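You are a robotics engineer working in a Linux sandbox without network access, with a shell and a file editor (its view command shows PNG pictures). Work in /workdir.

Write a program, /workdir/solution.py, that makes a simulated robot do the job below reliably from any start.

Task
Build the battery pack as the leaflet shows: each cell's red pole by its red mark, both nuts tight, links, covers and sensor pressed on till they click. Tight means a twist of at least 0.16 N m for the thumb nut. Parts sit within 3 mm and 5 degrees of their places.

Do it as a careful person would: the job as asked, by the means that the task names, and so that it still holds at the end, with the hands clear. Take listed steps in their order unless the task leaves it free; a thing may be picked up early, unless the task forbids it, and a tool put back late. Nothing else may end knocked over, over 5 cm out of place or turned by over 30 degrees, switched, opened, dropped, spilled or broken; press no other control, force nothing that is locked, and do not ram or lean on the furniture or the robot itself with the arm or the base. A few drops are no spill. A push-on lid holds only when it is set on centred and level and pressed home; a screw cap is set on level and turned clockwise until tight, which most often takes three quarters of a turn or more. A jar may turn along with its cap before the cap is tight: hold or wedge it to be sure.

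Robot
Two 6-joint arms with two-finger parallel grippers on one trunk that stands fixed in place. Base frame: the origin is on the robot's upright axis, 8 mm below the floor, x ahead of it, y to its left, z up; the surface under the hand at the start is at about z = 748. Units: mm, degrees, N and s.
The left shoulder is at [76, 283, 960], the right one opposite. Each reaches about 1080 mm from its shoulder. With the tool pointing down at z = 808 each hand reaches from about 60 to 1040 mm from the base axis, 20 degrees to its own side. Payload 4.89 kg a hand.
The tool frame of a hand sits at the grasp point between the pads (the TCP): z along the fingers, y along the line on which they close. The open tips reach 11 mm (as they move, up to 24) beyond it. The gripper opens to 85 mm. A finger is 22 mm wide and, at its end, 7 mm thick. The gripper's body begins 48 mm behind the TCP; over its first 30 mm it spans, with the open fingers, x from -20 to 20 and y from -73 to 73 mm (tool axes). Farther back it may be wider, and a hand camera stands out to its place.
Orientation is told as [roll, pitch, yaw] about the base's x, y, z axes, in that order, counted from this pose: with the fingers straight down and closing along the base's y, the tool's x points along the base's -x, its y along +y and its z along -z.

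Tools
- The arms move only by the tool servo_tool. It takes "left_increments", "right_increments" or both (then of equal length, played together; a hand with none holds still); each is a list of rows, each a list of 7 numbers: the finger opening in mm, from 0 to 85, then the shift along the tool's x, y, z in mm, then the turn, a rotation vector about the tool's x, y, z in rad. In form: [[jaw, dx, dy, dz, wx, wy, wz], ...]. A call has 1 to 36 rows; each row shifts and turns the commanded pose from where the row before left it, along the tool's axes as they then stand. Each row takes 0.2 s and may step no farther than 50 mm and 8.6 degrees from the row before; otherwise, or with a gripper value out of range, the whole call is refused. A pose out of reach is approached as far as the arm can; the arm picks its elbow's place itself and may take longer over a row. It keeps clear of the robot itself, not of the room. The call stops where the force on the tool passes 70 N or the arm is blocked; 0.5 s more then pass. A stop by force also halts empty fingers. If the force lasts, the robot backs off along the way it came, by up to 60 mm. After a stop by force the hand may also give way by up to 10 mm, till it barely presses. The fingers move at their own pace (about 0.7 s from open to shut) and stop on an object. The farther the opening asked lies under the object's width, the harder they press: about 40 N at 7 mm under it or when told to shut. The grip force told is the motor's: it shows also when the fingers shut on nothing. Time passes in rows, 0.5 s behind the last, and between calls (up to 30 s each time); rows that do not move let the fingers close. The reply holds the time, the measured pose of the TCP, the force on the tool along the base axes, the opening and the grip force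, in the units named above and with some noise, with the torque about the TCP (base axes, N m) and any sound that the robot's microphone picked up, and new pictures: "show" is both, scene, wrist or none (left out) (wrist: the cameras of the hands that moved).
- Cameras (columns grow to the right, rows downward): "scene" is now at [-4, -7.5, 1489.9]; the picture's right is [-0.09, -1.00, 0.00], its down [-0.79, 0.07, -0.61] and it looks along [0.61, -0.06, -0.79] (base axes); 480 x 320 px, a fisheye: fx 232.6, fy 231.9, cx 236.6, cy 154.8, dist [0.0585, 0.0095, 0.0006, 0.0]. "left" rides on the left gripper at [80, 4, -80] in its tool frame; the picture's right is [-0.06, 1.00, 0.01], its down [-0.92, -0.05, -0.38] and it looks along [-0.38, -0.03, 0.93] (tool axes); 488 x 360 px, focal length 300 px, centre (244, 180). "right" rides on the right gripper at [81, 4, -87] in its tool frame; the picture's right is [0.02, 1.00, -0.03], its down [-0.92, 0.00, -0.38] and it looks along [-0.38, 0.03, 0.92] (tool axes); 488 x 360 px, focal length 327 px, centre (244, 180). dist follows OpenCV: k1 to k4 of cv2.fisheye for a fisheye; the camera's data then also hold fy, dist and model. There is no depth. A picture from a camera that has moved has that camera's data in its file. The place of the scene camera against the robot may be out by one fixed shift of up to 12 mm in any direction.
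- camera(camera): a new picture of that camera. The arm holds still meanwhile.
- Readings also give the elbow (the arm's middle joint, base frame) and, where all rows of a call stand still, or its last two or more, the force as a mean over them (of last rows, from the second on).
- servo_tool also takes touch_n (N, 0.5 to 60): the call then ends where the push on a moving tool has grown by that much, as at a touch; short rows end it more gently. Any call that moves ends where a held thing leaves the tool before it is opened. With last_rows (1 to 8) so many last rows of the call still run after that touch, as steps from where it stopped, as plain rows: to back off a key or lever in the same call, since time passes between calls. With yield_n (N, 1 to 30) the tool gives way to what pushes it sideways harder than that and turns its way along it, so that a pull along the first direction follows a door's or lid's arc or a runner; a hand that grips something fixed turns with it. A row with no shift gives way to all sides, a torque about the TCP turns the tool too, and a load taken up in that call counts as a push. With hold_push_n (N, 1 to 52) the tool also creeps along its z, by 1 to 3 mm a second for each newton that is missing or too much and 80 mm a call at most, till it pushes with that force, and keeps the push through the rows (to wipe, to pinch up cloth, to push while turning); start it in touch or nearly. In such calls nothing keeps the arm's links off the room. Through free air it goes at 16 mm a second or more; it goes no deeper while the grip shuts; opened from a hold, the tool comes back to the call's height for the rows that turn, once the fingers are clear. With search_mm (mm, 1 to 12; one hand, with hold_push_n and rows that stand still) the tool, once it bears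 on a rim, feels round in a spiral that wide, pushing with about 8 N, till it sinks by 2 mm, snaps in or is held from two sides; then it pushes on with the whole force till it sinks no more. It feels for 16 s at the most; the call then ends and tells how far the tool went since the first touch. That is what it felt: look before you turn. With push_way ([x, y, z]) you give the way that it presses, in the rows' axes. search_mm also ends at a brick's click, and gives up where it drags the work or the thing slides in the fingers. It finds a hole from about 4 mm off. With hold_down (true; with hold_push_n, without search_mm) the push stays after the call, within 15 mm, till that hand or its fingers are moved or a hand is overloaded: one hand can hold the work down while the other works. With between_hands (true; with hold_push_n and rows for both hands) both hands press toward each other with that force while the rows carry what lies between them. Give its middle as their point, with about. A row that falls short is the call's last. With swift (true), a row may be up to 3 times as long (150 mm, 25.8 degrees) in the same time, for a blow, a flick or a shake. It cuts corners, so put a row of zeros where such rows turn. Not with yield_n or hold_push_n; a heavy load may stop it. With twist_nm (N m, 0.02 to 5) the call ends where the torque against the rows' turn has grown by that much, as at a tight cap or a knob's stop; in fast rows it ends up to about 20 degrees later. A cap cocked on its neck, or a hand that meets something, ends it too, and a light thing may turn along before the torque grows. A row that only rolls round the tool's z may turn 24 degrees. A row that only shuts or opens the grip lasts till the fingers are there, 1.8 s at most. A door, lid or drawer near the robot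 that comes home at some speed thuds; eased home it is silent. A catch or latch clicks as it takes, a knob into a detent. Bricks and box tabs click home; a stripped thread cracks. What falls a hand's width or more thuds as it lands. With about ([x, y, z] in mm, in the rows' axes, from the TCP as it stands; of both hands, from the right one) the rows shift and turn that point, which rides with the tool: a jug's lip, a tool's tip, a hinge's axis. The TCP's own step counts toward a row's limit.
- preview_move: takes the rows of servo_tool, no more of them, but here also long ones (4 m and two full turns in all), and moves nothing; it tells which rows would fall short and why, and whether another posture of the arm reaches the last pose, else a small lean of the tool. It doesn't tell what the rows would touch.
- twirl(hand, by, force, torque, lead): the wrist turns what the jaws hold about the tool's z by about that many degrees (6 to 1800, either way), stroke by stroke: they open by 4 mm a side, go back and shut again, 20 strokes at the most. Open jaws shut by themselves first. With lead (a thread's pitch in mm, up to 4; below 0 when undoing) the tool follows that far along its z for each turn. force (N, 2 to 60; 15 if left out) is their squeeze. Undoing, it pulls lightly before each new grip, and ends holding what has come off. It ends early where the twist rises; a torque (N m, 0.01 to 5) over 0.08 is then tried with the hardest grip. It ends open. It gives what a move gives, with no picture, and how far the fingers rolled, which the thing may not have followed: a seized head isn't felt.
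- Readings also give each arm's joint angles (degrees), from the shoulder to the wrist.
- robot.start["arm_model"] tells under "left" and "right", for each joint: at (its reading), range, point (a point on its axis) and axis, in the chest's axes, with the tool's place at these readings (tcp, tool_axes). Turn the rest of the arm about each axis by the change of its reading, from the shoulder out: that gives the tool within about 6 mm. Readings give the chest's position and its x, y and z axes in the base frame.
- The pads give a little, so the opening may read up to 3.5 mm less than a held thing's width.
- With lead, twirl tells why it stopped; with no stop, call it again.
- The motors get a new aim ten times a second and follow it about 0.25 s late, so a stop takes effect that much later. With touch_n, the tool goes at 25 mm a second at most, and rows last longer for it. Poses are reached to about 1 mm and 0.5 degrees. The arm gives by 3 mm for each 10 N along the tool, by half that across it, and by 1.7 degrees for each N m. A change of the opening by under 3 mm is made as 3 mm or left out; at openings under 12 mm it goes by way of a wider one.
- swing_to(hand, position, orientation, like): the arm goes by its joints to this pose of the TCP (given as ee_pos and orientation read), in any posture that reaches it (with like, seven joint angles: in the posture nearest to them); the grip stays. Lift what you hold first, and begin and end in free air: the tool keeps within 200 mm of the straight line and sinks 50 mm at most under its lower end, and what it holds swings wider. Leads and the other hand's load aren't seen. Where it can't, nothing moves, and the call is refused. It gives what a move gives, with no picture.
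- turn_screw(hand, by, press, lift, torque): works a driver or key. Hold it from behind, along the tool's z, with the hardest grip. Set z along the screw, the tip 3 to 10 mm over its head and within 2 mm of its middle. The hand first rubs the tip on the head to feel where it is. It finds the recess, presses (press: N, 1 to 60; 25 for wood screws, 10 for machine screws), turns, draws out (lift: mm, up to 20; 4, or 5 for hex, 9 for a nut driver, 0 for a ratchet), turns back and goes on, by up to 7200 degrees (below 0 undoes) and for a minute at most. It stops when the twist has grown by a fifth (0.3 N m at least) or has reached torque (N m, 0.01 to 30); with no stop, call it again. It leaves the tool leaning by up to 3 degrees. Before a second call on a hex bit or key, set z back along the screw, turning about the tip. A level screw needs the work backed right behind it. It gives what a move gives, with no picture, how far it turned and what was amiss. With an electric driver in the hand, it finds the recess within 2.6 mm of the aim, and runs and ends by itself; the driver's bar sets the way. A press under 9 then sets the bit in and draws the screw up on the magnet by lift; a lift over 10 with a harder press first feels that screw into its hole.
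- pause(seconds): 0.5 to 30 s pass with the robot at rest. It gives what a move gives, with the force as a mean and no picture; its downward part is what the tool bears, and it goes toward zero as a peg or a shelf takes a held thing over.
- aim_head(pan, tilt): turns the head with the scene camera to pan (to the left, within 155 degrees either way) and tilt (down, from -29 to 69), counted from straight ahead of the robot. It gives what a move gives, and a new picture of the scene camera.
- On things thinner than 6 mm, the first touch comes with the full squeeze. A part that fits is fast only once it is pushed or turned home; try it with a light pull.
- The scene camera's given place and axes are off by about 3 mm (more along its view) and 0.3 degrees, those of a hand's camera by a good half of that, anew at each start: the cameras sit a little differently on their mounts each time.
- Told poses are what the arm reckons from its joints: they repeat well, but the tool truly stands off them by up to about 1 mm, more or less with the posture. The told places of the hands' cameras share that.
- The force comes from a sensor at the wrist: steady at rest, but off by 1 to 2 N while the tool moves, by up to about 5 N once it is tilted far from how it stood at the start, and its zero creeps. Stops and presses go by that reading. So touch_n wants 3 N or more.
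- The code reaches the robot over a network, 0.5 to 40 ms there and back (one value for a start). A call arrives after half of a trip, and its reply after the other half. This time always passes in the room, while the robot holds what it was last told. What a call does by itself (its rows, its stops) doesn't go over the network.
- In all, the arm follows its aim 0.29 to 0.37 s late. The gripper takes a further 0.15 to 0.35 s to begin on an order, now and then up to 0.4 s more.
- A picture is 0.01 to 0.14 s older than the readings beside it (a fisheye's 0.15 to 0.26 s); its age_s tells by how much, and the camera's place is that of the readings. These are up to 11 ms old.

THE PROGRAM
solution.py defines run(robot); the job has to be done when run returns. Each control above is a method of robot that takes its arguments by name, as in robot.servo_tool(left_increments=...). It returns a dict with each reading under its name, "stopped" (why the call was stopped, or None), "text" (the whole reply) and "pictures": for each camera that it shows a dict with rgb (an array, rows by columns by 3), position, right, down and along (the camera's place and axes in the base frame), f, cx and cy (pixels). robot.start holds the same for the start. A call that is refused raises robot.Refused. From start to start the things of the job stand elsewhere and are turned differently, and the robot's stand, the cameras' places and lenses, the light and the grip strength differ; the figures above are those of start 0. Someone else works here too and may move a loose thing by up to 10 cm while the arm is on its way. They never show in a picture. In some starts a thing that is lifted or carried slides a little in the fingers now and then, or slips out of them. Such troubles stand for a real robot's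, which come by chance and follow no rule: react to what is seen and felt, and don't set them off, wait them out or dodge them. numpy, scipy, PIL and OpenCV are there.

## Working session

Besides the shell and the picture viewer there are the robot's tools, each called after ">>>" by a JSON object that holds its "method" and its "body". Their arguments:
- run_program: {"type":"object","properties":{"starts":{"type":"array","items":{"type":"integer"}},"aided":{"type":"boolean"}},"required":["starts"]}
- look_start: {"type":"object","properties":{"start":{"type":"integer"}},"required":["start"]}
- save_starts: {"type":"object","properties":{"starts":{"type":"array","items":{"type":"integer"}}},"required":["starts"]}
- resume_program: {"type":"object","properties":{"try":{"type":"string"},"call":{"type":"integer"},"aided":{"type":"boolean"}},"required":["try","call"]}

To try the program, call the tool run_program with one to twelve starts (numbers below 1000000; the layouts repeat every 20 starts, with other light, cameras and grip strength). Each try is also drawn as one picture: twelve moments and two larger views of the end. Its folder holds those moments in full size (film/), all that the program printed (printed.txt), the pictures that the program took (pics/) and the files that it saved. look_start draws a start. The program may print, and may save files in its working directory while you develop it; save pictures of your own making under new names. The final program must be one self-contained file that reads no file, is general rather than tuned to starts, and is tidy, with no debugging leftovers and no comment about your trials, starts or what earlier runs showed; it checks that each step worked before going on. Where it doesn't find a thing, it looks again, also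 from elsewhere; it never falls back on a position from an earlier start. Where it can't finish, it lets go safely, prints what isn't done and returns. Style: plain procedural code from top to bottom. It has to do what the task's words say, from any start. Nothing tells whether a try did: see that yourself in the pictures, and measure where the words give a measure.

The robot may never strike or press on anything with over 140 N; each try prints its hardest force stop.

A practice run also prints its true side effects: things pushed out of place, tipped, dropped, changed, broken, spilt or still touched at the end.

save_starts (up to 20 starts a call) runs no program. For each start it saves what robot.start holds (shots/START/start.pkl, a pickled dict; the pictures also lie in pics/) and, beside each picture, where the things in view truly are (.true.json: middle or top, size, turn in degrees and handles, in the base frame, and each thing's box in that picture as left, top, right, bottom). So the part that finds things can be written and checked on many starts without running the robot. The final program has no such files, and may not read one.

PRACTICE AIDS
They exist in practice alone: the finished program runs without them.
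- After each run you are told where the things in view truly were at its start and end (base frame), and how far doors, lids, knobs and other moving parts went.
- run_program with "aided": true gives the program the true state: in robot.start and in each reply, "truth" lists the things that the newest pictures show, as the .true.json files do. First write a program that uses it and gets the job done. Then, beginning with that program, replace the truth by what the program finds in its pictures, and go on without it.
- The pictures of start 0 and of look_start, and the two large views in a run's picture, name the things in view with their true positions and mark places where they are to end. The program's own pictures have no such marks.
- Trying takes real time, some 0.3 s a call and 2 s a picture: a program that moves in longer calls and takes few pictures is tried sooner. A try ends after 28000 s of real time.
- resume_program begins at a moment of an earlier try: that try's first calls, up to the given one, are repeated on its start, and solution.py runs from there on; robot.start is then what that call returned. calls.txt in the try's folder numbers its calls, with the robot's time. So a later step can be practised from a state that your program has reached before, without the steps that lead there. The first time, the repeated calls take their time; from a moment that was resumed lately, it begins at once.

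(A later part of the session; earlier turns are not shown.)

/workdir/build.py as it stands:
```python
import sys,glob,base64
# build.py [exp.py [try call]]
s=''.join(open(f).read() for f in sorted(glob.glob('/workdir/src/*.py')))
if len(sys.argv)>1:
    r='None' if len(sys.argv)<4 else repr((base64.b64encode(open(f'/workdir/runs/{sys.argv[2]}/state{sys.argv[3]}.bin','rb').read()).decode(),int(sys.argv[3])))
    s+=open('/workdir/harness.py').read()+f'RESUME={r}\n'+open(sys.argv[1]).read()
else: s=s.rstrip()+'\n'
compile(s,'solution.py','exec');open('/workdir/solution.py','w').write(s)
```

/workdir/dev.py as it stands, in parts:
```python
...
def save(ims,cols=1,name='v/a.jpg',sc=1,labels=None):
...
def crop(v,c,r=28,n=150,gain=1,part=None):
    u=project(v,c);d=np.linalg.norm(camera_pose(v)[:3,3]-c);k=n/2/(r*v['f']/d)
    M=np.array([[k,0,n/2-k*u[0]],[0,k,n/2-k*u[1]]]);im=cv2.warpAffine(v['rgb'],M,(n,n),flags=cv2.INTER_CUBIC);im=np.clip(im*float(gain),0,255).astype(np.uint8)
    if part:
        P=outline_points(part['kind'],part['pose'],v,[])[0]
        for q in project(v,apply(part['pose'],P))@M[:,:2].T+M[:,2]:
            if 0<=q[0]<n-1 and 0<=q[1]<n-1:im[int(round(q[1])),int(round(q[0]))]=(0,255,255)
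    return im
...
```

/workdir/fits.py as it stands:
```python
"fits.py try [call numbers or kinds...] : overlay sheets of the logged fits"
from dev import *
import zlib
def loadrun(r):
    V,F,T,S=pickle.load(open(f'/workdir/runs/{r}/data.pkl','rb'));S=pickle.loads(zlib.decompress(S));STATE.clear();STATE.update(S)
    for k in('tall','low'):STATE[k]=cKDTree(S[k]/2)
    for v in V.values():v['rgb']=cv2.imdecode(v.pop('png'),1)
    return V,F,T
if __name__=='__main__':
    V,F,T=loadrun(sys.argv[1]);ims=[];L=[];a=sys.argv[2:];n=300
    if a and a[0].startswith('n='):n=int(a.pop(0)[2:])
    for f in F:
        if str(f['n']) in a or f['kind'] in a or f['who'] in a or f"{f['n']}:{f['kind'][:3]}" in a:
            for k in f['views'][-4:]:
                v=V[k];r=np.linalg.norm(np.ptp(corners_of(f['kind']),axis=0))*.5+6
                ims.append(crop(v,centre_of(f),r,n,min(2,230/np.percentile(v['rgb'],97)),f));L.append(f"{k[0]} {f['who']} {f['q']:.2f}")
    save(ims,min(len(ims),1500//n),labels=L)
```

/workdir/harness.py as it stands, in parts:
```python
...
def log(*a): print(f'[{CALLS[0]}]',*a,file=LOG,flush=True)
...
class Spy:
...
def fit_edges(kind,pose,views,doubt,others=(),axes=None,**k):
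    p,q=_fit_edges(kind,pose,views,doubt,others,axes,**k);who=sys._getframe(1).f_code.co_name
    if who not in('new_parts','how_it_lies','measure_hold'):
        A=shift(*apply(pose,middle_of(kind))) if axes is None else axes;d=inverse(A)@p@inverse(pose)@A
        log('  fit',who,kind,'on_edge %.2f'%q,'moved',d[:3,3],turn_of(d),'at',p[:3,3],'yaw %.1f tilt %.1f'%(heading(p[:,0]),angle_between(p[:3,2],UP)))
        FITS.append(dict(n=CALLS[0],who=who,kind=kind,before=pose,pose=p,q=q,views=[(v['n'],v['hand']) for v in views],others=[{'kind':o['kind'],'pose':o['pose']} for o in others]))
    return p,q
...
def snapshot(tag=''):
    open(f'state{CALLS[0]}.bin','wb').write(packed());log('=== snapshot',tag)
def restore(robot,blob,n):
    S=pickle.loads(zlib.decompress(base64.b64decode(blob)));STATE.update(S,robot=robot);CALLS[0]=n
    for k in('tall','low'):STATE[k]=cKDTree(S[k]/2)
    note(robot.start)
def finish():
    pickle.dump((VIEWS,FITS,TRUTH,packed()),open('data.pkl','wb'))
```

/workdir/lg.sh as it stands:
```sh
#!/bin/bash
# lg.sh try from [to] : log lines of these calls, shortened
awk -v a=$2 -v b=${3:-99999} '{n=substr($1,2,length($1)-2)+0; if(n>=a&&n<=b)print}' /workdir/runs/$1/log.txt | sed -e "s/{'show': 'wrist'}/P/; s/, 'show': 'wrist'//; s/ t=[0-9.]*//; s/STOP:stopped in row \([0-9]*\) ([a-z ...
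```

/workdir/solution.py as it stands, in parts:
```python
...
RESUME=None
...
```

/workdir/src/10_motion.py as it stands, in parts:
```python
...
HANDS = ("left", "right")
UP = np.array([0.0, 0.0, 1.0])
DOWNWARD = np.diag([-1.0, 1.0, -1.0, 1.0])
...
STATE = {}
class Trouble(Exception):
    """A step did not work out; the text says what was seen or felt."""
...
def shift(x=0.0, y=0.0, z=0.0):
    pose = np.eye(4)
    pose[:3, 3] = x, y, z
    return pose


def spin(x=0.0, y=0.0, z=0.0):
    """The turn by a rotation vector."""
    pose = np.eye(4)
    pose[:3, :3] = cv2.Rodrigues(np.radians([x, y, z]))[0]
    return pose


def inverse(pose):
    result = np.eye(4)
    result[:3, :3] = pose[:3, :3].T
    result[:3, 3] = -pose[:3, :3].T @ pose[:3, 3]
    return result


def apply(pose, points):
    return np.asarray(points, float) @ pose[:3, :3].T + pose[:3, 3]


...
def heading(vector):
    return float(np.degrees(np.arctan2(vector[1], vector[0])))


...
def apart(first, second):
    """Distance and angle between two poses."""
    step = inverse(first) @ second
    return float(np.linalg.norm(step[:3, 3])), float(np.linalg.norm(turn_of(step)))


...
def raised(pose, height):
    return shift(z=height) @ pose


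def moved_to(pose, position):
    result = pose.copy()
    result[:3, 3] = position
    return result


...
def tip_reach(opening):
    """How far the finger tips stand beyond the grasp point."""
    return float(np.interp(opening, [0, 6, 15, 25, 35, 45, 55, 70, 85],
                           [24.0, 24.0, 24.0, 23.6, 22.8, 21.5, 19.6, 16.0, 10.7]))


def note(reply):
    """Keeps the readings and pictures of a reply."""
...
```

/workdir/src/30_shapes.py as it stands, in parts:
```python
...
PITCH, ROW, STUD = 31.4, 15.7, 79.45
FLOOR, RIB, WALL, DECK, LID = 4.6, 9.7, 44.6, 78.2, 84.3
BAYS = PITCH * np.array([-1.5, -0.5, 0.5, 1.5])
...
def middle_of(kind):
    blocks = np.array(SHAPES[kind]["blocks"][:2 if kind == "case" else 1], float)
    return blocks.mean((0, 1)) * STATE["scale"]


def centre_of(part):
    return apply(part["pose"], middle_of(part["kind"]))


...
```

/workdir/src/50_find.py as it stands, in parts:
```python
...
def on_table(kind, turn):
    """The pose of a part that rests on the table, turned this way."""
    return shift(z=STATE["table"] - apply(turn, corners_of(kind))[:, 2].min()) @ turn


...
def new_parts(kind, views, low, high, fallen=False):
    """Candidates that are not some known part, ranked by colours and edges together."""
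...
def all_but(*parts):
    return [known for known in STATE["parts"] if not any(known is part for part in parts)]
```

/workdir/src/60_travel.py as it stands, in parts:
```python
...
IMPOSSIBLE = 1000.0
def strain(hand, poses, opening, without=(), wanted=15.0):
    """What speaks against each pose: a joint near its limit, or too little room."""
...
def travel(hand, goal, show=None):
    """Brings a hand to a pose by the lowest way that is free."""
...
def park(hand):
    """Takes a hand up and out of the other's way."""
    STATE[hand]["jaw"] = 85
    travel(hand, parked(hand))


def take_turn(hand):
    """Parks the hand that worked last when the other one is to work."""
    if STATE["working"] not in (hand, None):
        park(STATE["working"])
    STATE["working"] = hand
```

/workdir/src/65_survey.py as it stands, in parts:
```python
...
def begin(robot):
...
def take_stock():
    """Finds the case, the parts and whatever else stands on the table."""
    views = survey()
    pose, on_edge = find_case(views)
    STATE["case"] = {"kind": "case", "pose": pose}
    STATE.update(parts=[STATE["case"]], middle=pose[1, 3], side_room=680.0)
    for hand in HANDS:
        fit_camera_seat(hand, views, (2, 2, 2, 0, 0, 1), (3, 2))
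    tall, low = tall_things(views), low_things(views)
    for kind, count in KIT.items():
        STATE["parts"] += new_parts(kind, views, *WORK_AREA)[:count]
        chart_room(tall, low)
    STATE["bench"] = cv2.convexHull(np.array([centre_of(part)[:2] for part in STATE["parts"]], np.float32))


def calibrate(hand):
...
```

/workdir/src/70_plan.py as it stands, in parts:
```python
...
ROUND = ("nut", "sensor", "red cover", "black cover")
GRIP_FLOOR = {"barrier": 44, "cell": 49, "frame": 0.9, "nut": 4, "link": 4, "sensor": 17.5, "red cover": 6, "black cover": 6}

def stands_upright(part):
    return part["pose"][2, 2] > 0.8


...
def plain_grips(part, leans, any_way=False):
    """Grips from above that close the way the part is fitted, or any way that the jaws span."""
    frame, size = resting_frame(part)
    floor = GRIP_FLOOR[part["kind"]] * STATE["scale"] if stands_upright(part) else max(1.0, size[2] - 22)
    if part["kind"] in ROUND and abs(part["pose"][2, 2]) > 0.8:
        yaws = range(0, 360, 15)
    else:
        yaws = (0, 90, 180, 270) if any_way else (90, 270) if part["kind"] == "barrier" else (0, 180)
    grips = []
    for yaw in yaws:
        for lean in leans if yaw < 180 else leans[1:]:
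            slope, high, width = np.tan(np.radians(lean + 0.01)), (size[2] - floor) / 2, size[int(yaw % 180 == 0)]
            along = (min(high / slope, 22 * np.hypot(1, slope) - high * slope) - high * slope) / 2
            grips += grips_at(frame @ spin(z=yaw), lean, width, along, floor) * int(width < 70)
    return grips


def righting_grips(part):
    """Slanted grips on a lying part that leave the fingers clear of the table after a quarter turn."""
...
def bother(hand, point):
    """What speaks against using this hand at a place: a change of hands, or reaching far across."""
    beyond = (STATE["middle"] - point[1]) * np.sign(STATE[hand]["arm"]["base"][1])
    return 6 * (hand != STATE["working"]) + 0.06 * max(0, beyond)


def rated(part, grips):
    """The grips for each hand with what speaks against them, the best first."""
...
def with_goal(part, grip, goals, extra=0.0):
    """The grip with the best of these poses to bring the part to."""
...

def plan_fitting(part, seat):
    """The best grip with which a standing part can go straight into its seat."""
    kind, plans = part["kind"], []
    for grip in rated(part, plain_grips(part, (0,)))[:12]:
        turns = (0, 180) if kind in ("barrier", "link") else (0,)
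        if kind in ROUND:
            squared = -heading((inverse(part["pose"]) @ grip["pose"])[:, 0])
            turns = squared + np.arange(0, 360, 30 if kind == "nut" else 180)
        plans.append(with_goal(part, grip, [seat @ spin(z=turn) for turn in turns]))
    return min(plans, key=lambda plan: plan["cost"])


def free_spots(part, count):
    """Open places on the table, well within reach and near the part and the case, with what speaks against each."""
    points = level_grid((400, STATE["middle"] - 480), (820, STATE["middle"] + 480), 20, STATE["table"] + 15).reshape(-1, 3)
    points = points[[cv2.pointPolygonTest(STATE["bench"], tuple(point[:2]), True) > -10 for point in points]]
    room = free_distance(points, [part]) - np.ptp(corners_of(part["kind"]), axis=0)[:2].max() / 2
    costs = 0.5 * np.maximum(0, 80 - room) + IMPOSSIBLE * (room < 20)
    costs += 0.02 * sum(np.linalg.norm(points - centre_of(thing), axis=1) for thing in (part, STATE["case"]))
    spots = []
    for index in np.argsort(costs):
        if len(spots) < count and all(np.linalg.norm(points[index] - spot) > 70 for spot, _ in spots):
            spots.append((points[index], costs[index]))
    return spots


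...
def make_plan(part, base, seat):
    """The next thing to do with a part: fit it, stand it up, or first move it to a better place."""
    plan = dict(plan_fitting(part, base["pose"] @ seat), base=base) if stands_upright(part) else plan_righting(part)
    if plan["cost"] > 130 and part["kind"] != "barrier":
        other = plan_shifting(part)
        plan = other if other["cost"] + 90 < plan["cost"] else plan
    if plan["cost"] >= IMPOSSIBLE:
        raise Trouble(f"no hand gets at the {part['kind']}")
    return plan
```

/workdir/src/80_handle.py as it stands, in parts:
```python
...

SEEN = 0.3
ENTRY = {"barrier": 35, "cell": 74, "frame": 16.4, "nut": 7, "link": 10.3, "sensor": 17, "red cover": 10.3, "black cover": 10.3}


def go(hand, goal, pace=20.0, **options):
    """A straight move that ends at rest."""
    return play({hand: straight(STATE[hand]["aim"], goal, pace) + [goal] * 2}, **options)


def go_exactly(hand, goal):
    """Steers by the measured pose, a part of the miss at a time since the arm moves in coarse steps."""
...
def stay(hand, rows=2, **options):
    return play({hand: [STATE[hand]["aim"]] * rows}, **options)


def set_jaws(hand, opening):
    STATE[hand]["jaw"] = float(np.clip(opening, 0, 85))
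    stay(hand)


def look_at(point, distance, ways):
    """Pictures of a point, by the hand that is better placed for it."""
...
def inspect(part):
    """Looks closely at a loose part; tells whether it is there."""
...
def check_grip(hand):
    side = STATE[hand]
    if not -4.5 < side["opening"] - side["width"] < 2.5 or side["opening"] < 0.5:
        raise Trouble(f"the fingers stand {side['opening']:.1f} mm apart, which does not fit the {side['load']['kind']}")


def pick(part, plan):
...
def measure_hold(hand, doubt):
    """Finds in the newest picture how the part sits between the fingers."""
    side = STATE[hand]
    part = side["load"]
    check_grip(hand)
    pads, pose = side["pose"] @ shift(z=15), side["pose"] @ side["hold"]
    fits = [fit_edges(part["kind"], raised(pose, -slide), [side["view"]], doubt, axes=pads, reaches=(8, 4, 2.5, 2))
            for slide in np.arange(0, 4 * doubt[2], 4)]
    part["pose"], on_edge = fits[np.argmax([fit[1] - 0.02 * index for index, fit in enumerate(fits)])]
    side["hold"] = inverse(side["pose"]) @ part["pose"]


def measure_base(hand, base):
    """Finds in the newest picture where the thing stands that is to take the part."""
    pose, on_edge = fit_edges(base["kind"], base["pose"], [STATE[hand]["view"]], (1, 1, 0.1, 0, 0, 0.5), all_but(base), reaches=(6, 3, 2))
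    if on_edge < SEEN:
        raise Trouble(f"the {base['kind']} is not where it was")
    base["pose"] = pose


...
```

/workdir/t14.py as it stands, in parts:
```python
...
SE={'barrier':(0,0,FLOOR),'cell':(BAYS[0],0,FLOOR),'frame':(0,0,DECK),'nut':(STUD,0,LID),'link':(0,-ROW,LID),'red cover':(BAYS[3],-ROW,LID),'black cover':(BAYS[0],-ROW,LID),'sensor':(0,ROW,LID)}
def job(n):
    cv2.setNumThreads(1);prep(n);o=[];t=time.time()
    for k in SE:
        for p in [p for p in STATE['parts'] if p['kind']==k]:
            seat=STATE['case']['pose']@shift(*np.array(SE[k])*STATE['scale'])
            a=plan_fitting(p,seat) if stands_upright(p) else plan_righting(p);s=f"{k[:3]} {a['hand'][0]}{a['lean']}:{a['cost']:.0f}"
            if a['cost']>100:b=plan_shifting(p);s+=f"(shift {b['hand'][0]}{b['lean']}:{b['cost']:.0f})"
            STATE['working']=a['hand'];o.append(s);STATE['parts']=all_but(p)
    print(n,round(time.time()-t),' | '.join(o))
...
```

```bash
cd /workdir
python - <<'E'
s=open('src/70_plan.py').read()
a=s.index("def plan_fitting");b=s.index("def free_spots")
s=s[:a]+'''def plan_fitting(part, seat):
    """The best grip with which a part can go straight into its seat."""
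    kind, plans = part["kind"], [{"cost": np.inf}]
    if stands_upright(part):
        choices = [plain_grips(part, [lean]) for lean in ((0,) if kind in ("nut", "sensor") else (0, 10, 20, 30))]
    else:
        choices = [righting_grips(part)] * int(kind in FITTED_ASLANT and part["pose"][2, 2] > -0.8)
    for grips in choices:
        for grip in rated(part, grips)[:8]:
            turns = (0, 180) if kind in ("barrier", "link") else (0,)
            if kind in ROUND:
                squared = 90 - heading((inverse(part["pose"]) @ grip["pose"])[:, 1])
                turns = squared + np.arange(0, 360, 180 if kind == "sensor" else 30)
            goals = [seat @ spin(z=turn) for turn in turns]
            if kind == "barrier":
                goals += [goal @ shift(*2 * middle_of(kind)) @ spin(y=180) for goal in goals]
            plans.append(with_goal(part, grip, goals, grip["lean"]))
        if min(plan["cost"] for plan in plans) < 40:
            break
    return min(plans, key=lambda plan: plan["cost"])


'''+s[b:]
s=s.replace('''GRIP_FLOOR =''','''FITTED_ASLANT = ("barrier", "link", "red cover", "black cover")
GRIP_FLOOR =''')
s=s.replace("for lean in leans if yaw < 180 else leans[1:]:","for lean in [lean for lean in leans if lean or yaw < 180]:")
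a=s.index("    plan = dict(plan_fitting");b=s.index('    if plan["cost"] >= IMPOSSIBLE')
s=s[:a]+'''    plan = dict(plan_fitting(part, base["pose"] @ seat), base=base)
    for planner, allowed in ((plan_righting, part["kind"] != "barrier" and not stands_upright(part)),
                             (plan_shifting, part["kind"] != "barrier" or not stands_upright(part))):
        if allowed and plan["cost"] > 160:
            other = planner(part)
            plan = other if other["cost"] + 120 < plan["cost"] else plan
'''+s[b:]
open('src/70_plan.py','w').write(s)
s=open('src/55_room.py').read()
s=s.replace("68.0","62.0")
open('src/55_room.py','w').write(s)

s=open('src/80_handle.py').read()
a=s.index("def measure_base");
s=s[:a]+'''def measure_pack(views):
    """Finds where the pack stands now, by its top frame once that is on."""
    fitted = [part for part in STATE["parts"] if part.get("fitted")]
    guide = next((part for part in fitted if part["kind"] == "frame"), STATE["case"])
    pose, on_edge = fit_edges(guide["kind"], guide["pose"], views, (1, 1, 0.3, 0, 0, 0.5), all_but(guide), reaches=(7, 4, 2))
    if on_edge > SEEN:
        change = pose @ inverse(guide["pose"])
        for part in fitted:
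            part["pose"] = change @ part["pose"]
    return on_edge > SEEN


def measure_base(hand, base):
    """Finds in the newest picture where the thing stands that is to take the part."""
    views = [STATE[hand]["view"]]
    if base["kind"] == "holder":
        base["pose"] = fit_edges("holder", base["pose"], views, (0.7, 0.7, 0.3, 0, 0, 0.5), all_but(base), reaches=(4, 2))[0]
    elif not measure_pack(views):
        raise Trouble("the case is not where it was")


def gap_left(hand, goal):
    """How far the held part is above its goal."""
    return (STATE[hand]["pose"] @ STATE[hand]["hold"])[2, 3] - goal[2, 3]


def insert(hand, base, seat):
    """Lowers the held part into its seat on the base."""
    side = STATE[hand]
    kind = side["load"]["kind"]
    entry, goal = ENTRY[kind] * STATE["scale"], base["pose"] @ seat
    hovers = [raised(goal, max(entry, 15) + 20) @ shift(y=aside) @ inverse(side["hold"])
              for aside in ((-75, 75) if kind == "frame" else (0,))]
    travel(hand, hovers[np.argmin(strain(hand, hovers, side["width"]))], show="wrist")
    measure_hold(hand, (0.3, 0.5, 4, 0.1, 0.5, 0.3))
    measure_base(hand, base)
    goal, enough = base["pose"] @ seat, entry + 2 if kind == "nut" else 0.55 * entry
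    for attempt in range(4):
        home = goal @ inverse(side["hold"])
        go_exactly(hand, raised(home, entry + 5))
        go(hand, raised(home, -5), 1.5, touch_n=4)
        check_grip(hand)
        if gap_left(hand, goal) > enough and attempt:
            stay(hand, 4, hold_push_n=10, search_mm=1 + attempt, push_way=(-side["aim"][2, :3]).tolist())
            go(hand, raised(side["pose"], -gap_left(hand, goal) - 5), 1.5, touch_n=6)
        if gap_left(hand, goal) < enough:
            return
        stay(hand, show="wrist")
        if abs(gap_left(hand, goal) - entry) < 6:
            side["hold"] = inverse(side["pose"]) @ raised(side["pose"] @ side["hold"], entry + 0.4 - gap_left(hand, goal))
        measure_hold(hand, (1, 0.5, 0.1, 0.1, 0.3, 0.3))
    raise Trouble(f"the {kind} does not go into its seat")


def set_down(hand, goal):
    """Lowers the held part onto the table."""
    side = STATE[hand]
    travel(hand, raised(goal, 30) @ inverse(side["hold"]), show="wrist")
    measure_hold(hand, (0.5, 0.5, 2, 0.1, 2, 0.3))
    home = goal @ inverse(side["hold"])
    if not go(hand, raised(home, 7), 4, touch_n=4)["stopped"]:
        go(hand, raised(home, -5), 1, touch_n=3)


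def let_go(hand):
    side = STATE[hand]
    side["load"]["pose"] = side["pose"] @ side["hold"]
    set_jaws(hand, side["width"] + 8)
    side["load"] = None
    go(hand, side["aim"] @ shift(z=-55), 12, show="wrist")


def bear_down(hand, forces):
    """Presses down harder and harder; tells whether something clicked."""
    for force in forces:
        reply = go(hand, raised(STATE[hand]["pose"], -4 - 0.35 * force), 1.2, touch_n=force)
        if "click" in reply["text"]:
            return True
    return False


def press_home(part):
    """Presses on the part with the shut fingers; tells whether it clicked."""
    top = apply(part["pose"], 2 * middle_of(part["kind"]))
    frame = moved_to(STATE["case"]["pose"], top + tip_reach(0) * UP)
    poses = [frame @ spin(z=yaw) @ DOWNWARD for yaw in range(0, 360, 180 if part["kind"] == "link" else 90)]
    costs = np.array([strain(hand, poses, 0, [part], 3) + bother(hand, top)
                      + [0.02 * apart(pose, STATE[hand]["aim"])[1] for pose in poses] for hand in HANDS])
    hand, pose = HANDS[costs.min(1).argmin()], poses[costs.min(0).argmin()]
    take_turn(hand)
    STATE[hand]["jaw"] = 0
    travel(hand, raised(pose, 25))
    go(hand, raised(pose, -3), 1.5, touch_n=4)
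    clicked = bear_down(hand, (20, 36, 54))
    go(hand, raised(pose, 50), 12)
    STATE[hand]["jaw"] = 60
    stay(hand, show="wrist")
    return clicked


def tighten(hand, seat):
    """Runs the nut, which sits on the tip of its stud, down and turns it tight."""
    side, stops = STATE[hand], 0
    lowest = (seat @ inverse(side["hold"]))[2, 3]
    for _ in range(7):
        reply = note(STATE["robot"].twirl(hand=hand, by=900, force=15, torque=NUT_TORQUE, lead=1))
        side["aim"], side["jaw"] = side["pose"], side["opening"]
        stops = stops + 1 if "twist" in (reply["stopped"] or "") else 0
        if stops == 2:
            return True
        go(hand, raised(side["aim"], max(-3, lowest - side["aim"][2, 3])), 2, touch_n=5)
    return False


'''
s=s.replace('"sensor": 17,','"sensor": 7,').replace("SEEN = 0.3\n","SEEN = 0.3\nNUT_TORQUE = 0.3\n")
s=s.replace('''    pads, pose = side["pose"] @ shift(z=15), side["pose"] @ side["hold"]
''','''    across, pose = side["pose"][:3, 1], side["pose"] @ side["hold"]
    pads = shift(*apply(side["pose"], (0, 0, 15))) @ spin(z=heading(across) - 90) @ DOWNWARD
''')
open('src/80_handle.py','w').write(s)
s=open('src/65_survey.py').read()
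s=s.replace('''{"kind": "case", "pose": pose}''','''{"kind": "case", "pose": pose, "fitted": True}''')
open('src/65_survey.py','w').write(s)
E
cat > src/85_search.py <<'E'
# ---------------------------------------------------------------- looking again

def find_again(part):
    """Looks for a part that is not where it was, in ever wider circles."""
    kind, middle = part["kind"], moved_to(np.eye(4), centre_of(part))[:3, 3]
    middle[2] = STATE["table"] + 20
    STATE["parts"] = all_but(part)
    try:
        for reach in (180, 330):
            views = look_at(middle, 200 + reach, [(azimuth, 25) for azimuth in range(45, 360, 90)])
            for found in new_parts(kind, views, middle - reach, middle + reach, fallen=True)[:3]:
                part["pose"] = found["pose"]
                if found["score"] > 0.5 and inspect(part):
                    return
    finally:
        STATE["parts"].append(part)
    raise Trouble(f"the {kind} is not to be seen")


'''
E
sed -i '$ d' src/85_search.py
cat > src/90_main.py <<'E'
# ---------------------------------------------------------------- the job

def leaflet_steps():
    """The parts in the leaflet's order, each with the thing that takes it and its seat there."""
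    steps = [("barrier", "case", (x, 0, RIB), 0) for x in (-PITCH, 0, PITCH)]
    steps += [("cell", "case", (BAYS[bay], 0, FLOOR), 180 * (bay % 2)) for bay in (0, 2, 1, 3)]
    steps += [("frame", "case", (0, 0, DECK), 0)]
    steps += [("nut", "case", (x, 0, LID), 0) for x in (-STUD, STUD)]
    steps += [(kind, "frame", (x, y, LID - DECK), 0) for kind, x, y in (
        ("link", -PITCH, ROW), ("link", PITCH, ROW), ("link", 0, -ROW),
        ("sensor", 0, ROW), ("red cover", BAYS[3], -ROW), ("black cover", BAYS[0], -ROW))]
    return [{"kind": kind, "base": base, "seat": shift(*np.multiply(place, STATE["scale"])) @ spin(z=yaw), "done": False}
            for kind, base, place, yaw in steps]


def advance(step):
    """Takes a part one move nearer to its seat."""
    kind = step["kind"]
    base = next(part for part in STATE["parts"] if part["kind"] == step["base"])
    part = min((part for part in STATE["parts"] if part["kind"] == kind and not part.get("fitted")),
               key=lambda part: np.linalg.norm(centre_of(part) - centre_of(base)))
    if not inspect(part):
        find_again(part)
    plan = make_plan(part, base, step["seat"])
    hand = plan["hand"]
    seat = inverse(plan["base"]["pose"]) @ plan["goal"] if "base" in plan else None
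    pick(part, plan)
    if seat is None:
        set_down(hand, plan["goal"])
    else:
        insert(hand, plan["base"], seat)
    if plan.get("base") is not base:
        return let_go(hand)
    fast = tighten(hand, base["pose"] @ seat) if kind == "nut" else step["base"] == "case" or bear_down(hand, (12, 24))
    let_go(hand)
    part["pose"] = base["pose"] @ step["seat"]
    fast = fast or press_home(part)
    fit_edges(kind, part["pose"], [STATE[STATE["working"]]["view"]], (0.5, 0.5, 3, 0.5, 0.5, 0.5), all_but(part))
    print(kind, fast, end="; ")
    part["fitted"] = step["done"] = True


def free_hands():
    """After some trouble: puts down what a hand still holds, and gets clear."""
    for hand in HANDS:
        side, part = STATE[hand], STATE[hand]["load"]
        if part and side["opening"] > max(0.5, side["width"] - 4.5):
            go(hand, raised(side["aim"], 40), 4)
            pose = side["pose"] @ side["hold"]
            goal = on_table(part["kind"], moved_to(pose, 0))
            set_down(hand, shift(*free_spots(part, 1)[0][0][:2]) @ goal)
            let_go(hand)
        elif part:
            part["pose"] = side["pose"] @ side["hold"]
            part["pose"][2, 3] = STATE["table"]
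            side["load"] = None
            go(hand, raised(side["aim"], 60), 12)


def build():
    for step in STATE["steps"]:
        for _ in range(7):
            if not step["done"]:
                try:
                    advance(step)
                except Trouble as trouble:
                    print(f"{step['kind']}: {trouble}")
                    free_hands()
        if not step["done"]:
            raise Trouble("giving up")


def run(robot):
    begin(robot)
    take_stock()
    for hand in HANDS[::-1]:
        calibrate(hand)
    STATE["steps"] = leaflet_steps()
    build()
    park(STATE["working"])
E
cat > exp5.py <<'E'
_run=run;_advance=advance
def advance(step):
    snapshot(step['kind']);return _advance(step)
_print=print
def print(*a,**k):
    if 'file' not in k:log('PRINT',*a);a=(f'[{CALLS[0]}]',*[str(x)[:150] for x in a])
    _print(*a,**k)
def run(robot):
    robot=Spy(robot)
    try:
        if RESUME:restore(robot,*RESUME);build();park(STATE['working'])
        else:_run(robot)
    except Trouble as e: print(e)
    finally: finish()
E
python build.py exp5.py; sed -i "s/a=plan_fitting(p,seat) if stands_upright(p) else plan_righting(p);s=f\"{k\[:3\]} {a\['hand'\]\[0\]}{a\['lean'\]}:{a\['cost'\]:.0f}\"/a=mp(p,seat);s=f\"{k[:3]} {a['hand'][0]}{a['lean']}:{a['cost']:.0f}{a.get('base',{}).get('kind','T')[0]}\"/; /if a\['cost'\]>100/d" t14.py; sed -i "s/^def job(n):/def mp(p,seat):\n    try:return make_plan(p,STATE['case'],inverse(STATE['case']['pose'])@seat)\n    except Trouble:return dict(hand='left',lean=-1,cost=9999)\ndef job(n):/" t14.py; rm v/st*.pkl; export OMP_NUM_THREADS=1 OPENBLAS_NUM_THREADS=1; python t14.py
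```

```text
3 3 bar l0:0c | bar l0:0c | bar l0:0c | cel l0:4c | cel l0:4c | cel l0:4c | cel l0:4c | fra r0:7c | nut r0:0c | nut r0:0c | lin r34:35c | lin r39:56c | lin r34:35c | red r10:19T | bla r10:18T | sen l34:26h
8 4 bar r10:25c | bar r10:19c | bar r10:19c | cel r10:43c | cel r20:49T | cel r20:125c | cel l0:15c | fra l-1:9999T | nut l0:0c | nut l51:14T | lin l20:45T | lin l34:50c | lin l34:60c | red l34:34c | bla l0:24c | sen l39:3h
19 6 bar l0:0c | bar l0:0c | bar l0:0c | cel l0:4c | cel l0:4c | cel l0:4c | cel l0:4c | fra r0:6c | nut r0:0c | nut r20:33T | lin r34:36c | lin r0:16T | lin r10:42T | red r34:34c | bla r34:34c | sen r34:6h
0 11 bar l0:1c | bar l0:1c | bar l0:1c | cel l0:2c | cel l0:2c | cel l0:2c | cel l0:2c | fra r0:7c | nut r20:28T | nut r10:20T | lin r10:20T | lin r10:18T | lin r10:60T | red r10:21T | bla r20:30T | sen r0:19T
14 2 bar l0:1c | bar l0:1c | bar l0:1c | cel l0:9c | cel l0:8c | cel l0:8c | cel l0:8c | fra r0:7c | nut r0:0c | nut r0:0c | lin r34:34c | lin r34:34c | lin r0:2c | red r0:12T | bla r34:34c | sen r51:3h
6 4 bar l0:10c | bar l0:0c | bar l0:0c | cel l0:8c | cel l0:9c | cel l0:8c | cel l0:8c | fra r0:8c | nut r0:0c | nut r0:0c | lin r34:65c | lin r0:39T | lin r34:50c | red r0:8T | bla r0:10T
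```

>>> {"method": "run_program", "body": {"starts": [1,2,14], "aided": true}}

```text
start 1: the program ran to its end; ended at 483 s after 113 calls; force stops 0; side effects: none; picture: runs/022_start1/film.png
truly, at the start (base frame, mm): prismatic cell middle [495.0, 101.0, 773.0], turned 120.0 degrees; prismatic cell middle [640.0, 245.0, 773.0], turned -154.0 degrees; prismatic cell middle [574.0, 218.0, 773.0], turned 62.0 degrees; prismatic cell middle [719.0, 415.0, 773.0], turned 102.0 degrees; heat barrier middle [733.0, 331.0, 764.0], turned -86.0 degrees; heat barrier middle [736.0, 291.0, 764.0], turned -86.0 degrees; heat barrier middle [738.0, 247.0, 764.0], turned -86.0 degrees; top frame middle [565.0, -300.0, 733.0], turned -78.0 degrees; thumb nut middle [756.0, -153.0, 737.0], turned -56.0 degrees; thumb nut middle [719.0, -288.0, 737.0], turned 11.0 degrees; cell link middle [814.0, -352.0, 737.0], turned -131.0 degrees; cell link middle [869.0, -129.0, 737.0], turned -56.0 degrees; cell link middle [824.0, -273.0, 737.0], turned -45.0 degrees; pole cover middle [733.0, -74.0, 738.0], turned -62.0 degrees; pole cover middle [734.0, -196.0, 738.0], turned -57.0 degrees; temperature sensor middle [765.0, 41.0, 736.0], turned -179.0 degrees
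truly, at the end (base frame, mm): prismatic cell middle [495.0, 101.0, 773.0], turned 120.0 degrees; prismatic cell middle [640.0, 245.0, 773.0], turned -154.0 degrees; prismatic cell middle [574.0, 218.0, 773.0], turned 62.0 degrees; heat barrier middle [555.0, -32.0, 732.0], turned -86.0 degrees; top frame middle [565.0, -300.0, 733.0], turned -78.0 degrees; thumb nut middle [756.0, -153.0, 737.0], turned -56.0 degrees; thumb nut middle [719.0, -288.0, 737.0], turned 11.0 degrees; cell link middle [814.0, -352.0, 737.0], turned -131.0 degrees; cell link middle [869.0, -129.0, 737.0], turned -56.0 degrees; cell link middle [824.0, -273.0, 737.0], turned -45.0 degrees; pole cover middle [734.0, -196.0, 738.0], turned -57.0 degrees; pack case middle [649.0, 4.0, 773.0], turned -86.0 degrees
[49] barrier True; [58] barrier: the left hand did not get where it was sent: None
[76] barrier: the fingers stand 0.0 mm apart, which does not fit the barrier
[82] barrier: the fingers stand 0.0 mm apart, which does not fit the barrier
[88] barrier: the fingers stand 0.0 mm apart, which does not fit the barrier
[94] barrier: the fingers stand 0.0 mm apart, which does not fit the barrier
[100] barrier: the fingers stand 0.0 mm apart, which does not fit the barrier
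[112] barrier: the fingers stand 0.0 mm apart, which does not fit the barrier
[113] giving up

start 2: the program ran to its end; ended at 1487 s after 306 calls; force stops 2, the hardest at 72 N; side effects: pk sensor is still touched; picture: runs/022_start2/film.png
truly, at the start (base frame, mm): prismatic cell middle [470.0, 86.0, 793.0], turned 96.0 degrees; prismatic cell middle [455.0, 162.0, 793.0], turned -132.0 degrees; prismatic cell middle [589.0, 333.0, 793.0], turned 134.0 degrees; prismatic cell middle [448.0, 352.0, 793.0], turned 125.0 degrees; heat barrier middle [711.0, 328.0, 783.0], turned -84.0 degrees; heat barrier middle [715.0, 283.0, 783.0], turned -84.0 degrees; heat barrier middle [720.0, 238.0, 783.0], turned -84.0 degrees; top frame middle [512.0, -174.0, 750.0], turned -96.0 degrees; thumb nut middle [729.0, -128.0, 755.0], turned -123.0 degrees; thumb nut middle [708.0, -274.0, 755.0], turned -5.0 degrees; cell link middle [839.0, -163.0, 754.0], turned 174.0 degrees; cell link middle [843.0, -288.0, 754.0], turned 2.0 degrees; cell link middle [860.0, -350.0, 754.0], turned 78.0 degrees; pole cover middle [752.0, -288.0, 755.0], turned -78.0 degrees; pole cover middle [810.0, -447.0, 755.0], turned -15.0 degrees; temperature sensor middle [764.0, 57.0, 753.0], turned 6.0 degrees
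truly, at the end (base frame, mm): prismatic cell middle [635.0, 42.0, 797.0], turned -84.0 degrees; prismatic cell middle [642.0, -22.0, 797.0], turned -84.0 degrees; prismatic cell middle [638.0, 9.0, 797.0], turned 95.0 degrees; prismatic cell middle [645.0, -54.0, 797.0], turned 96.0 degrees; heat barrier middle [643.0, -38.0, 789.0], turned -84.0 degrees; heat barrier middle [640.0, -6.0, 789.0], turned -84.0 degrees; heat barrier middle [636.0, 25.0, 789.0], turned -84.0 degrees; top frame middle [641.0, -6.0, 831.0], turned -84.0 degrees; cell link middle [653.0, 27.0, 842.0], turned 96.0 degrees; cell link middle [660.0, -36.0, 842.0], turned 96.0 degrees; cell link middle [625.0, -8.0, 842.0], turned 96.0 degrees; temperature sensor middle [791.0, 76.0, 781.0], turned 57.0 degrees; pack case middle [640.0, -6.0, 793.0], turned -84.0 degrees; leaflet middle [981.0, 41.0, 890.0], turned -89.0 degrees; foam pad carton middle [954.0, 358.0, 782.0], turned -83.0 degrees; cable tie carton middle [1053.0, 368.0, 789.0], turned 5.0 degrees
[50] barrier True; [62] barrier True; [73] barrier True; [87] cell True; [103] cell True; [115] cell True; [130] cell True; [143] frame True; [165] nut True; [187] nut True; [223] link False; [229] link: the fingers met something on their way to the link
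[263] link False; [297] link False; [304] sensor: the fingers stand 30.8 mm apart, which does not fit the sensor
[306] the fingers stand 30.8 mm apart, which does not fit the sensor

start 14: the program ran to its end; ended at 1586 s after 365 calls; force stops 1, the hardest at 72 N; side effects: none; picture: runs/022_start14/film.png
truly, at the start (base frame, mm): prismatic cell middle [489.0, -64.0, 790.0], turned -49.0 degrees; prismatic cell middle [560.0, 42.0, 790.0], turned 173.0 degrees; prismatic cell middle [538.0, 197.0, 790.0], turned 110.0 degrees; prismatic cell middle [471.0, 242.0, 790.0], turned -161.0 degrees; heat barrier middle [766.0, 172.0, 780.0], turned -97.0 degrees; heat barrier middle [761.0, 131.0, 780.0], turned -97.0 degrees; heat barrier middle [756.0, 89.0, 780.0], turned -97.0 degrees; top frame middle [515.0, -360.0, 759.0], turned -135.0 degrees; thumb nut middle [747.0, -303.0, 754.0], turned 98.0 degrees; thumb nut middle [712.0, -393.0, 754.0], turned -108.0 degrees; cell link middle [686.0, -187.0, 755.0], turned -115.0 degrees; cell link middle [652.0, -420.0, 753.0], turned -115.0 degrees; cell link middle [572.0, -565.0, 753.0], turned -176.0 degrees; pole cover middle [672.0, -483.0, 754.0], turned -90.0 degrees; pole cover middle [654.0, -559.0, 754.0], turned 77.0 degrees; temperature sensor middle [705.0, -248.0, 752.0], turned -125.0 degrees
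truly, at the end (base frame, mm): prismatic cell middle [629.0, -89.0, 793.0], turned -97.0 degrees; prismatic cell middle [622.0, -148.0, 793.0], turned -97.0 degrees; prismatic cell middle [626.0, -119.0, 793.0], turned 83.0 degrees; prismatic cell middle [618.0, -178.0, 793.0], turned 83.0 degrees; heat barrier middle [620.0, -163.0, 786.0], turned -97.0 degrees; heat barrier middle [624.0, -134.0, 786.0], turned -97.0 degrees; heat barrier middle [628.0, -104.0, 786.0], turned -97.0 degrees; top frame middle [623.0, -134.0, 824.0], turned -97.0 degrees; thumb nut middle [633.0, -59.0, 834.0], turned -60.0 degrees; thumb nut middle [615.0, -209.0, 834.0], turned 129.0 degrees; cell link middle [642.0, -106.0, 835.0], turned -97.0 degrees; cell link middle [634.0, -165.0, 835.0], turned -97.0 degrees; cell link middle [609.0, -132.0, 835.0], turned 83.0 degrees; pole cover middle [614.0, -87.0, 837.0], turned 173.0 degrees; temperature sensor middle [638.0, -135.0, 835.0], turned 103.0 degrees
[52] barrier True; [64] barrier True; [78] barrier True; [92] cell True; [107] cell True; [119] cell True; [134] cell True; [149] frame True; [170] nut True; [189] nut True; [226] link False; [248] link False; [274] link False; [315] sensor False; [341] red cover False; [364] black cover False;
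```

```bash
cd /workdir; grep -h -i "sound\|click" runs/022_start*/log.txt | cut -c1-400 | head -8
```

```text
(no output)
```

```bash
cd /workdir && W=330 ./lg.sh 022_start14 209 227 | grep -v "go_exactly"; echo; W=330 ./lg.sh 022_start2 212 231 | grep -v "go_exactly"; echo;  W=400 ./lg.sh 022_start1 58 58
```

```text
[209] advance>pick r 6 [499.7,-136.5,805.0] F [0.9,1.1,-0.3] T [-0.17,0.12,-0.01] w 12.8 66.6 
[210] advance>insert>travel r 35 P [640.9,-107.6,889.8] F [1.0,0.9,-0.4] T [-0.13,0.14,0.01] w 12.8 66.0 
[210] fit hold link on_edge 0.78 moved [-0.01 -0.28 1.16 -0. 0.06 -0.02] at [ 641.21 -107.42 861.17]
[210] fit measure_pack frame on_edge 0.88 moved [-0.06 -0.35 0.01] [ 0. 0. -0.08] at [ 622.98 -134.6 820.97] yaw -96.9 tilt 0.0
[215] advance>insert r 16 {'touch_n': 4} [641.4,-106.8,856.1] F [0.8,1.4,0.9] T [-0.19,0.12,0.01] w 12.8 67.1 TOUCH 12
[216] advance>bear_down r 9 {'touch_n': 12} [641.2,-106.5,855.1] F [0.9,1.5,0.7] T [-0.19,0.11,0.0] w 12.8 67.0 TOUCH 8
[217] advance>bear_down r 13 {'touch_n': 24} [641.2,-106.5,855.1] F [1.4,1.4,0.3] T [-0.16,0.12,0.01] w 12.8 66.7 TOUCH 11
[218] let_go>set_jaws r 2 [641.2,-106.5,855.1] F [0.6,1.3,-0.1] T [-0.2,0.08,0.01] w 20.8 0.1 
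[219] advance>let_go r 7 P [641.7,-107.2,909.7] F [0.7,1.5,-0.2] T [-0.23,0.1,0.01] w 20.8 0.0 
[220] advance>press_home>travel r 8 [641.7,-107.3,891.3] F [1.2,1.3,-0.3] T [-0.19,0.16,0.02] w 0.0 53.5 
[221] advance>press_home r 21 {'touch_n': 4} [641.2,-106.6,867.5] F [0.9,0.6,0.6] T [-0.11,0.14,0.02] w 0.0 54.1 TOUCH 18
[222] press_home>bear_down r 12 {'touch_n': 20} [641.4,-106.6,867.5] F [0.7,1.2,1.2] T [-0.12,0.1,0.02] w 0.0 53.0 TOUCH 10
[223] press_home>bear_down r 16 {'touch_n': 36} [642.6,-106.6,867.3] F [0.3,1.3,4.9] T [-0.12,0.1,0.02] w 0.0 53.8 TOUCH 15
[224] press_home>bear_down r 22 {'touch_n': 54} [642.9,-106.4,867.1] F [-7.4,-4.3,50.7] T [-0.32,0.43,-0.04] w 0.0 56.4 
[225] advance>press_home r 7 [641.0,-106.7,893.5] F [0.8,1.1,-0.6] T [-0.16,0.1,0.0] w 0.0 53.6 
[226] advance>press_home r 2 P [641.0,-106.7,893.4] F [0.8,1.2,-0.2] T [-0.18,0.11,0.01] w 60.5 0.1 
[226] fit advance link on_edge 0.91 moved [0.35 0.16 0.5 ] [-0.03 0.04 0.01] at [ 641.7 -106.62 827.26] yaw -96.9 tilt 0.1
[226] PRINT link False
[226] === snapshot link
[227] look_round>look_from>travel r 36 [653.8,-288.1,858.4] F [0.9,2.4,-0.5] T [-0.34,0.14,0.12] w 85.1 0.0 

[212] advance>insert r 16 {'touch_n': 4} [634.1,25.3,857.3] F [2.7,-2.1,2.7] T [0.15,0.22,0.27] w 46.1 59.8 TOUCH 13
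[213] advance>bear_down r 9 {'touch_n': 12} [634.1,25.2,855.4] F [3.3,-1.8,2.2] T [-0.11,0.45,0.16] w 46.1 59.6 TOUCH 7
[214] advance>bear_down r 13 {'touch_n': 24} [634.2,25.2,855.4] F [4.1,-1.7,2.1] T [0.08,0.43,0.27] w 46.1 59.6 TOUCH 12
[215] let_go>set_jaws r 2 [634.7,23.9,855.3] F [3.4,-5.2,0.7] T [0.12,0.19,0.21] w 53.6 0.0 
[216] advance>let_go r 7 P [588.8,19.7,885.5] F [2.6,-2.1,0.1] T [0.17,0.16,0.26] w 54.0 0.1 
[217] advance>press_home>travel r 22 [652.2,27.0,899.1] F [0.6,-1.5,0.7] T [0.21,0.06,0.0] w 0.0 48.8 
[218] advance>press_home r 21 {'touch_n': 4} [653.0,26.9,874.6] F [0.4,-1.6,1.9] T [0.2,0.09,0.01] w 0.0 49.0 TOUCH 19
[219] press_home>bear_down r 12 {'touch_n': 20} [653.0,26.9,874.6] F [0.3,-1.4,2.7] T [0.18,0.11,0.01] w 0.0 48.9 TOUCH 11
[220] press_home>bear_down r 16 {'touch_n': 36} [653.0,26.9,874.3] F [-6.3,-6.2,35.3] T [0.05,0.32,0.01] w 0.0 50.9 
[221] press_home>bear_down r 22 {'touch_n': 54} [654.1,27.2,874.5] F [-0.2,-0.9,5.7] T [0.2,0.05,0.01] w 0.0 48.9 STOP:stopped in row 18 (right hand): the force on the tool passed its limit at 72 N (the readin stops so far: 1,the hardest at 72 N
[222] advance>press_home r 7 [652.8,27.0,922.7] F [0.7,-1.5,0.8] T [0.21,0.06,-0.01] w 0.0 48.8 stops so far: 1,the hardest at 72 N
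[223] advance>press_home r 2 P [652.8,27.0,922.6] F [0.9,-1.5,0.8] T [0.21,0.09,-0.01] w 59.9 0.0 stops so far: 1,the hardest at 72 N
[223] fit advance link on_edge 0.93 moved [0.02 0.21 0.54] [-0.02 0.01 -0.02] at [652.48 27.2 833.8 ] yaw -83.9 tilt 0.0
[223] PRINT link False
[223] === snapshot link
[224] look_round>look_from>travel r 17 P [844.0,-302.5,825.8] F [1.6,-1.1,1.1] T [0.11,0.15,0.09] w 84.8 0.0 stops so far: 1,the hardest at 72 N
[225] look_round>look_from>travel r 35 P [848.8,-272.9,825.8] F [0.0,-2.3,-0.1] T [0.25,-0.03,0.01] w 84.8 0.1 stops so far: 1,the hardest at 72 N
[225] lies link on_edge 0.93 lead 0.11 at [ 842.11 -279.49 754.37] z axis [ 0.04 -1. -0.03]
[226] look_round>look_from>travel r 20 P [852.1,-327.9,814.9] F [1.5,-0.9,0.9] T [0.11,0.16,0.06] w 84.8 0.1 stops so far: 1,the hardest at 72 N
[227] look_round>look_from>travel r 36 P [812.6,-255.2,812.5] F [0.4,-2.4,0.6] T [0.29,0.05,0.11] w 84.8 0.0 stops so far: 1,the hardest at 72 N
[227] lies link on_edge 0.88 lead 0.35 at [ 842.11 -279.55 754.28] z axis [ 0.04 -1. -0.02]
[227] plan link right lean 0 cost 15 table [494.01 -80.03 753.25]
[228] advance>pick>travel r 13 P [842.6,-289.4,803.4] F [0.6,-1.7,0.7] T [0.22,0.07,0.01] w 32.4 0.0 stops so far: 1,the hardest at 72 N
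[228] fit pick link on_edge 0.90 moved [-0.24 -0.07 -0.01] [-0. 0. 0.05] at [ 841.87 -279.62 754.27] yaw 2.3 tilt 91.4
[229] advance>pick r 11 {'touch_n': 5} [842.3,-288.5,771.0] F [0.9,-1.5,1.7] T [0.21,0.08,0.0] w 32.4 0.0 TOUCH 11
[229] PRINT link: the fingers met something on their way to the link
[229] === snapshot link
[230] look_round>look_from>travel r 20 P [845.1,-302.1,826.5] F [1.9,-0.9,0.9] T [0.11,0.18,0.11] w 84.8 0.1 stops so far: 1,the hardest at 72 N
[231] look_round>look_from>travel r 35 P [849.2,-273.1,825.6] F [0.4,-2.7,-0.5] T [0.29,0.03,-0.02] w 84.8 0.0 stops so far: 1,the hardest at 72 N
[231] lies link on_edge 0.92 lead 0.16 at [ 842.17 -279.46 754.28] z axis [ 0.04 -1. -0.03]

[58] advance>insert>travel l 24 P [648.1,6.7,854.0] F [-0.2,0.8,-0.9] T [-0.1,-0.04,0.01] w 3.2 68.4 
[58] PRINT barrier: the left hand did not get where it was sent: None
```

```bash
cd /workdir && W=200 ./lg.sh 022_start1 72 76; echo; W=200 ./lg.sh 022_start2 299 304; python - <<'E'
from fits import *
ims=[];L=[]
for r,ns in(('022_start1',(73,74)),('022_start2',(299,300,301,302))):
    V,F,T=loadrun(r)
    for f in F:
        if f['n'] in ns:
            for k in f['views'][-2:]:
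                v=V[k];ims.append(crop(v,centre_of(f),50 if f['kind']=='barrier' else 28,300,1.1,f));L.append(k[0])
    print(STATE['table'],STATE['scale'])
    for n,t in T:
        if n in(74,75,76,77,302,303,304):print(n,[(u['centre'],u['yaw'],u['tilt'],u['foot_top_z']) for u in t if ('barr' in u['name'] and u['tilt']>50 and n<100) or ('sens' in u['name'] and n>200)])
save(ims,5,labels=L)
E
```

```text
[72] look_round>look_from>travel l 29 P [521.1,-59.3,831.2] F [0.9,0.8,0.9] T [-0.07,0.13,0.0] w 85.2 0.0 
[73] look_round>look_from>travel l 19 P [528.8,-69.8,830.8] F [-0.3,0.8,-0.3] T [-0.09,-0.05,-0.02] w 85.2 0.1 
[73] fit inspect barrier on_edge 0.87 moved [-0.1 -0.39 -2.27] [ 0.58 -0.16 0.13] at [523.17 -90.77 732.06] yaw 74.4 tilt 89.4
[73] plan barrier left lean 0 cost 14 table [541.16 -56.25 731.55]
[74] advance>pick>travel l 26 P [520.7,-61.5,773.4] F [0.0,1.1,0.1] T [-0.12,0.01,0.01] w 72.4 0.1 
[74] fit pick barrier on_edge 0.67 moved [ 0.04 -0.44 -0.02] [-0. -0. -0.04] at [523.19 -91.21 732.03] yaw 74.4 tilt 89.4
[75] advance>pick l 8 {'touch_n': 5} [520.8,-61.5,750.9] F [0.5,0.6,-0.1] T [-0.08,0.07,0.02] w 72.4 0.0 
[76] pick>set_jaws l 2 [521.5,-63.4,757.2] F [0.1,1.4,1.9] T [-0.14,0.03,0.0] w 0.0 63.9 STOP:stopped in row 1 (left hand): the held thing left the tool; the commanded pose is now the 
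[76] PRINT barrier: the fingers stand 0.0 mm apart,which does not fit the barrier

[299] look_round>look_from>travel r 31 P [714.1,75.2,849.5] F [1.5,-2.1,0.7] T [0.26,0.19,0.09] w 85.1 0.1 stops so far: 2,the hardest at 72 N
[299] lies sensor on_edge 0.89 lead 0.12 at [755.92 55.33 752.87] z axis [ 0.99 0.11 -0.01]
[300] look_round>look_from>travel r 25 P [770.1,71.2,824.8] F [0.5,-2.8,-0.3] T [0.3,0.03,0.01] w 85.1 0.0 stops so far: 2,the hardest at 72 N
[301] look_round>look_from>travel r 36 P [763.6,41.5,824.8] F [2.4,-1.3,0.7] T [0.15,0.26,0.13] w 85.1 0.0 stops so far: 2,the hardest at 72 N
[301] lies sensor on_edge 0.89 lead 0.32 at [755.93 55.29 753.23] z axis [ 0.99 0.11 -0.01]
[301] plan sensor right lean 0 cost 12 table [528.35 -14.37 752.11]
[302] advance>pick>travel r 34 P [768.3,56.4,802.4] F [1.2,-1.7,0.6] T [0.23,0.15,-0.01] w 39.6 0.2 stops so far: 2,the hardest at 72 N
[302] fit pick sensor on_edge 0.93 moved [-0.04 0.14 -0.01] [-0. 0. -0.02] at [755.89 55.44 753.22] yaw 96.3 tilt 90.5
[303] advance>pick r 10 {'touch_n': 5} [768.0,56.4,771.5] F [1.2,-1.7,0.6] T [0.24,0.14,0.01] w 39.6 0.1 stops so far: 2,the hardest at 72 N
[304] pick>set_jaws r 2 [768.1,56.4,771.6] F [1.4,-1.6,1.3] T [0.22,0.15,-0.01] w 30.8 61.0 stops so far: 2,the hardest at 72 N
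[304] PRINT sensor: the fingers stand 30.8 mm apart,which does not fit the sensor
730.0769143848606 0.9499767695295553
74 [([521.0, -61.0, 732.0], -86.0, 90, [730.0, 733.0])]
75 [([521.0, -61.0, 732.0], -86.0, 90, [730.0, 733.0])]
76 [([524.0, -62.0, 732.0], 78.0, 90, [730.0, 733.0])]
77 [([524.0, -62.0, 732.0], -86.0, 90, [730.0, 733.0])]
746.3033443103022 1.0141518801113203
74 []
75 []
76 []
77 []
302 [([764.0, 57.0, 753.0], 6.0, 90, [747.0, 759.0])]
303 [([764.0, 57.0, 753.0], 6.0, 90, [747.0, 759.0])]
304 [([768.0, 57.0, 753.0], -44.0, 90, [747.0, 759.0])]
```

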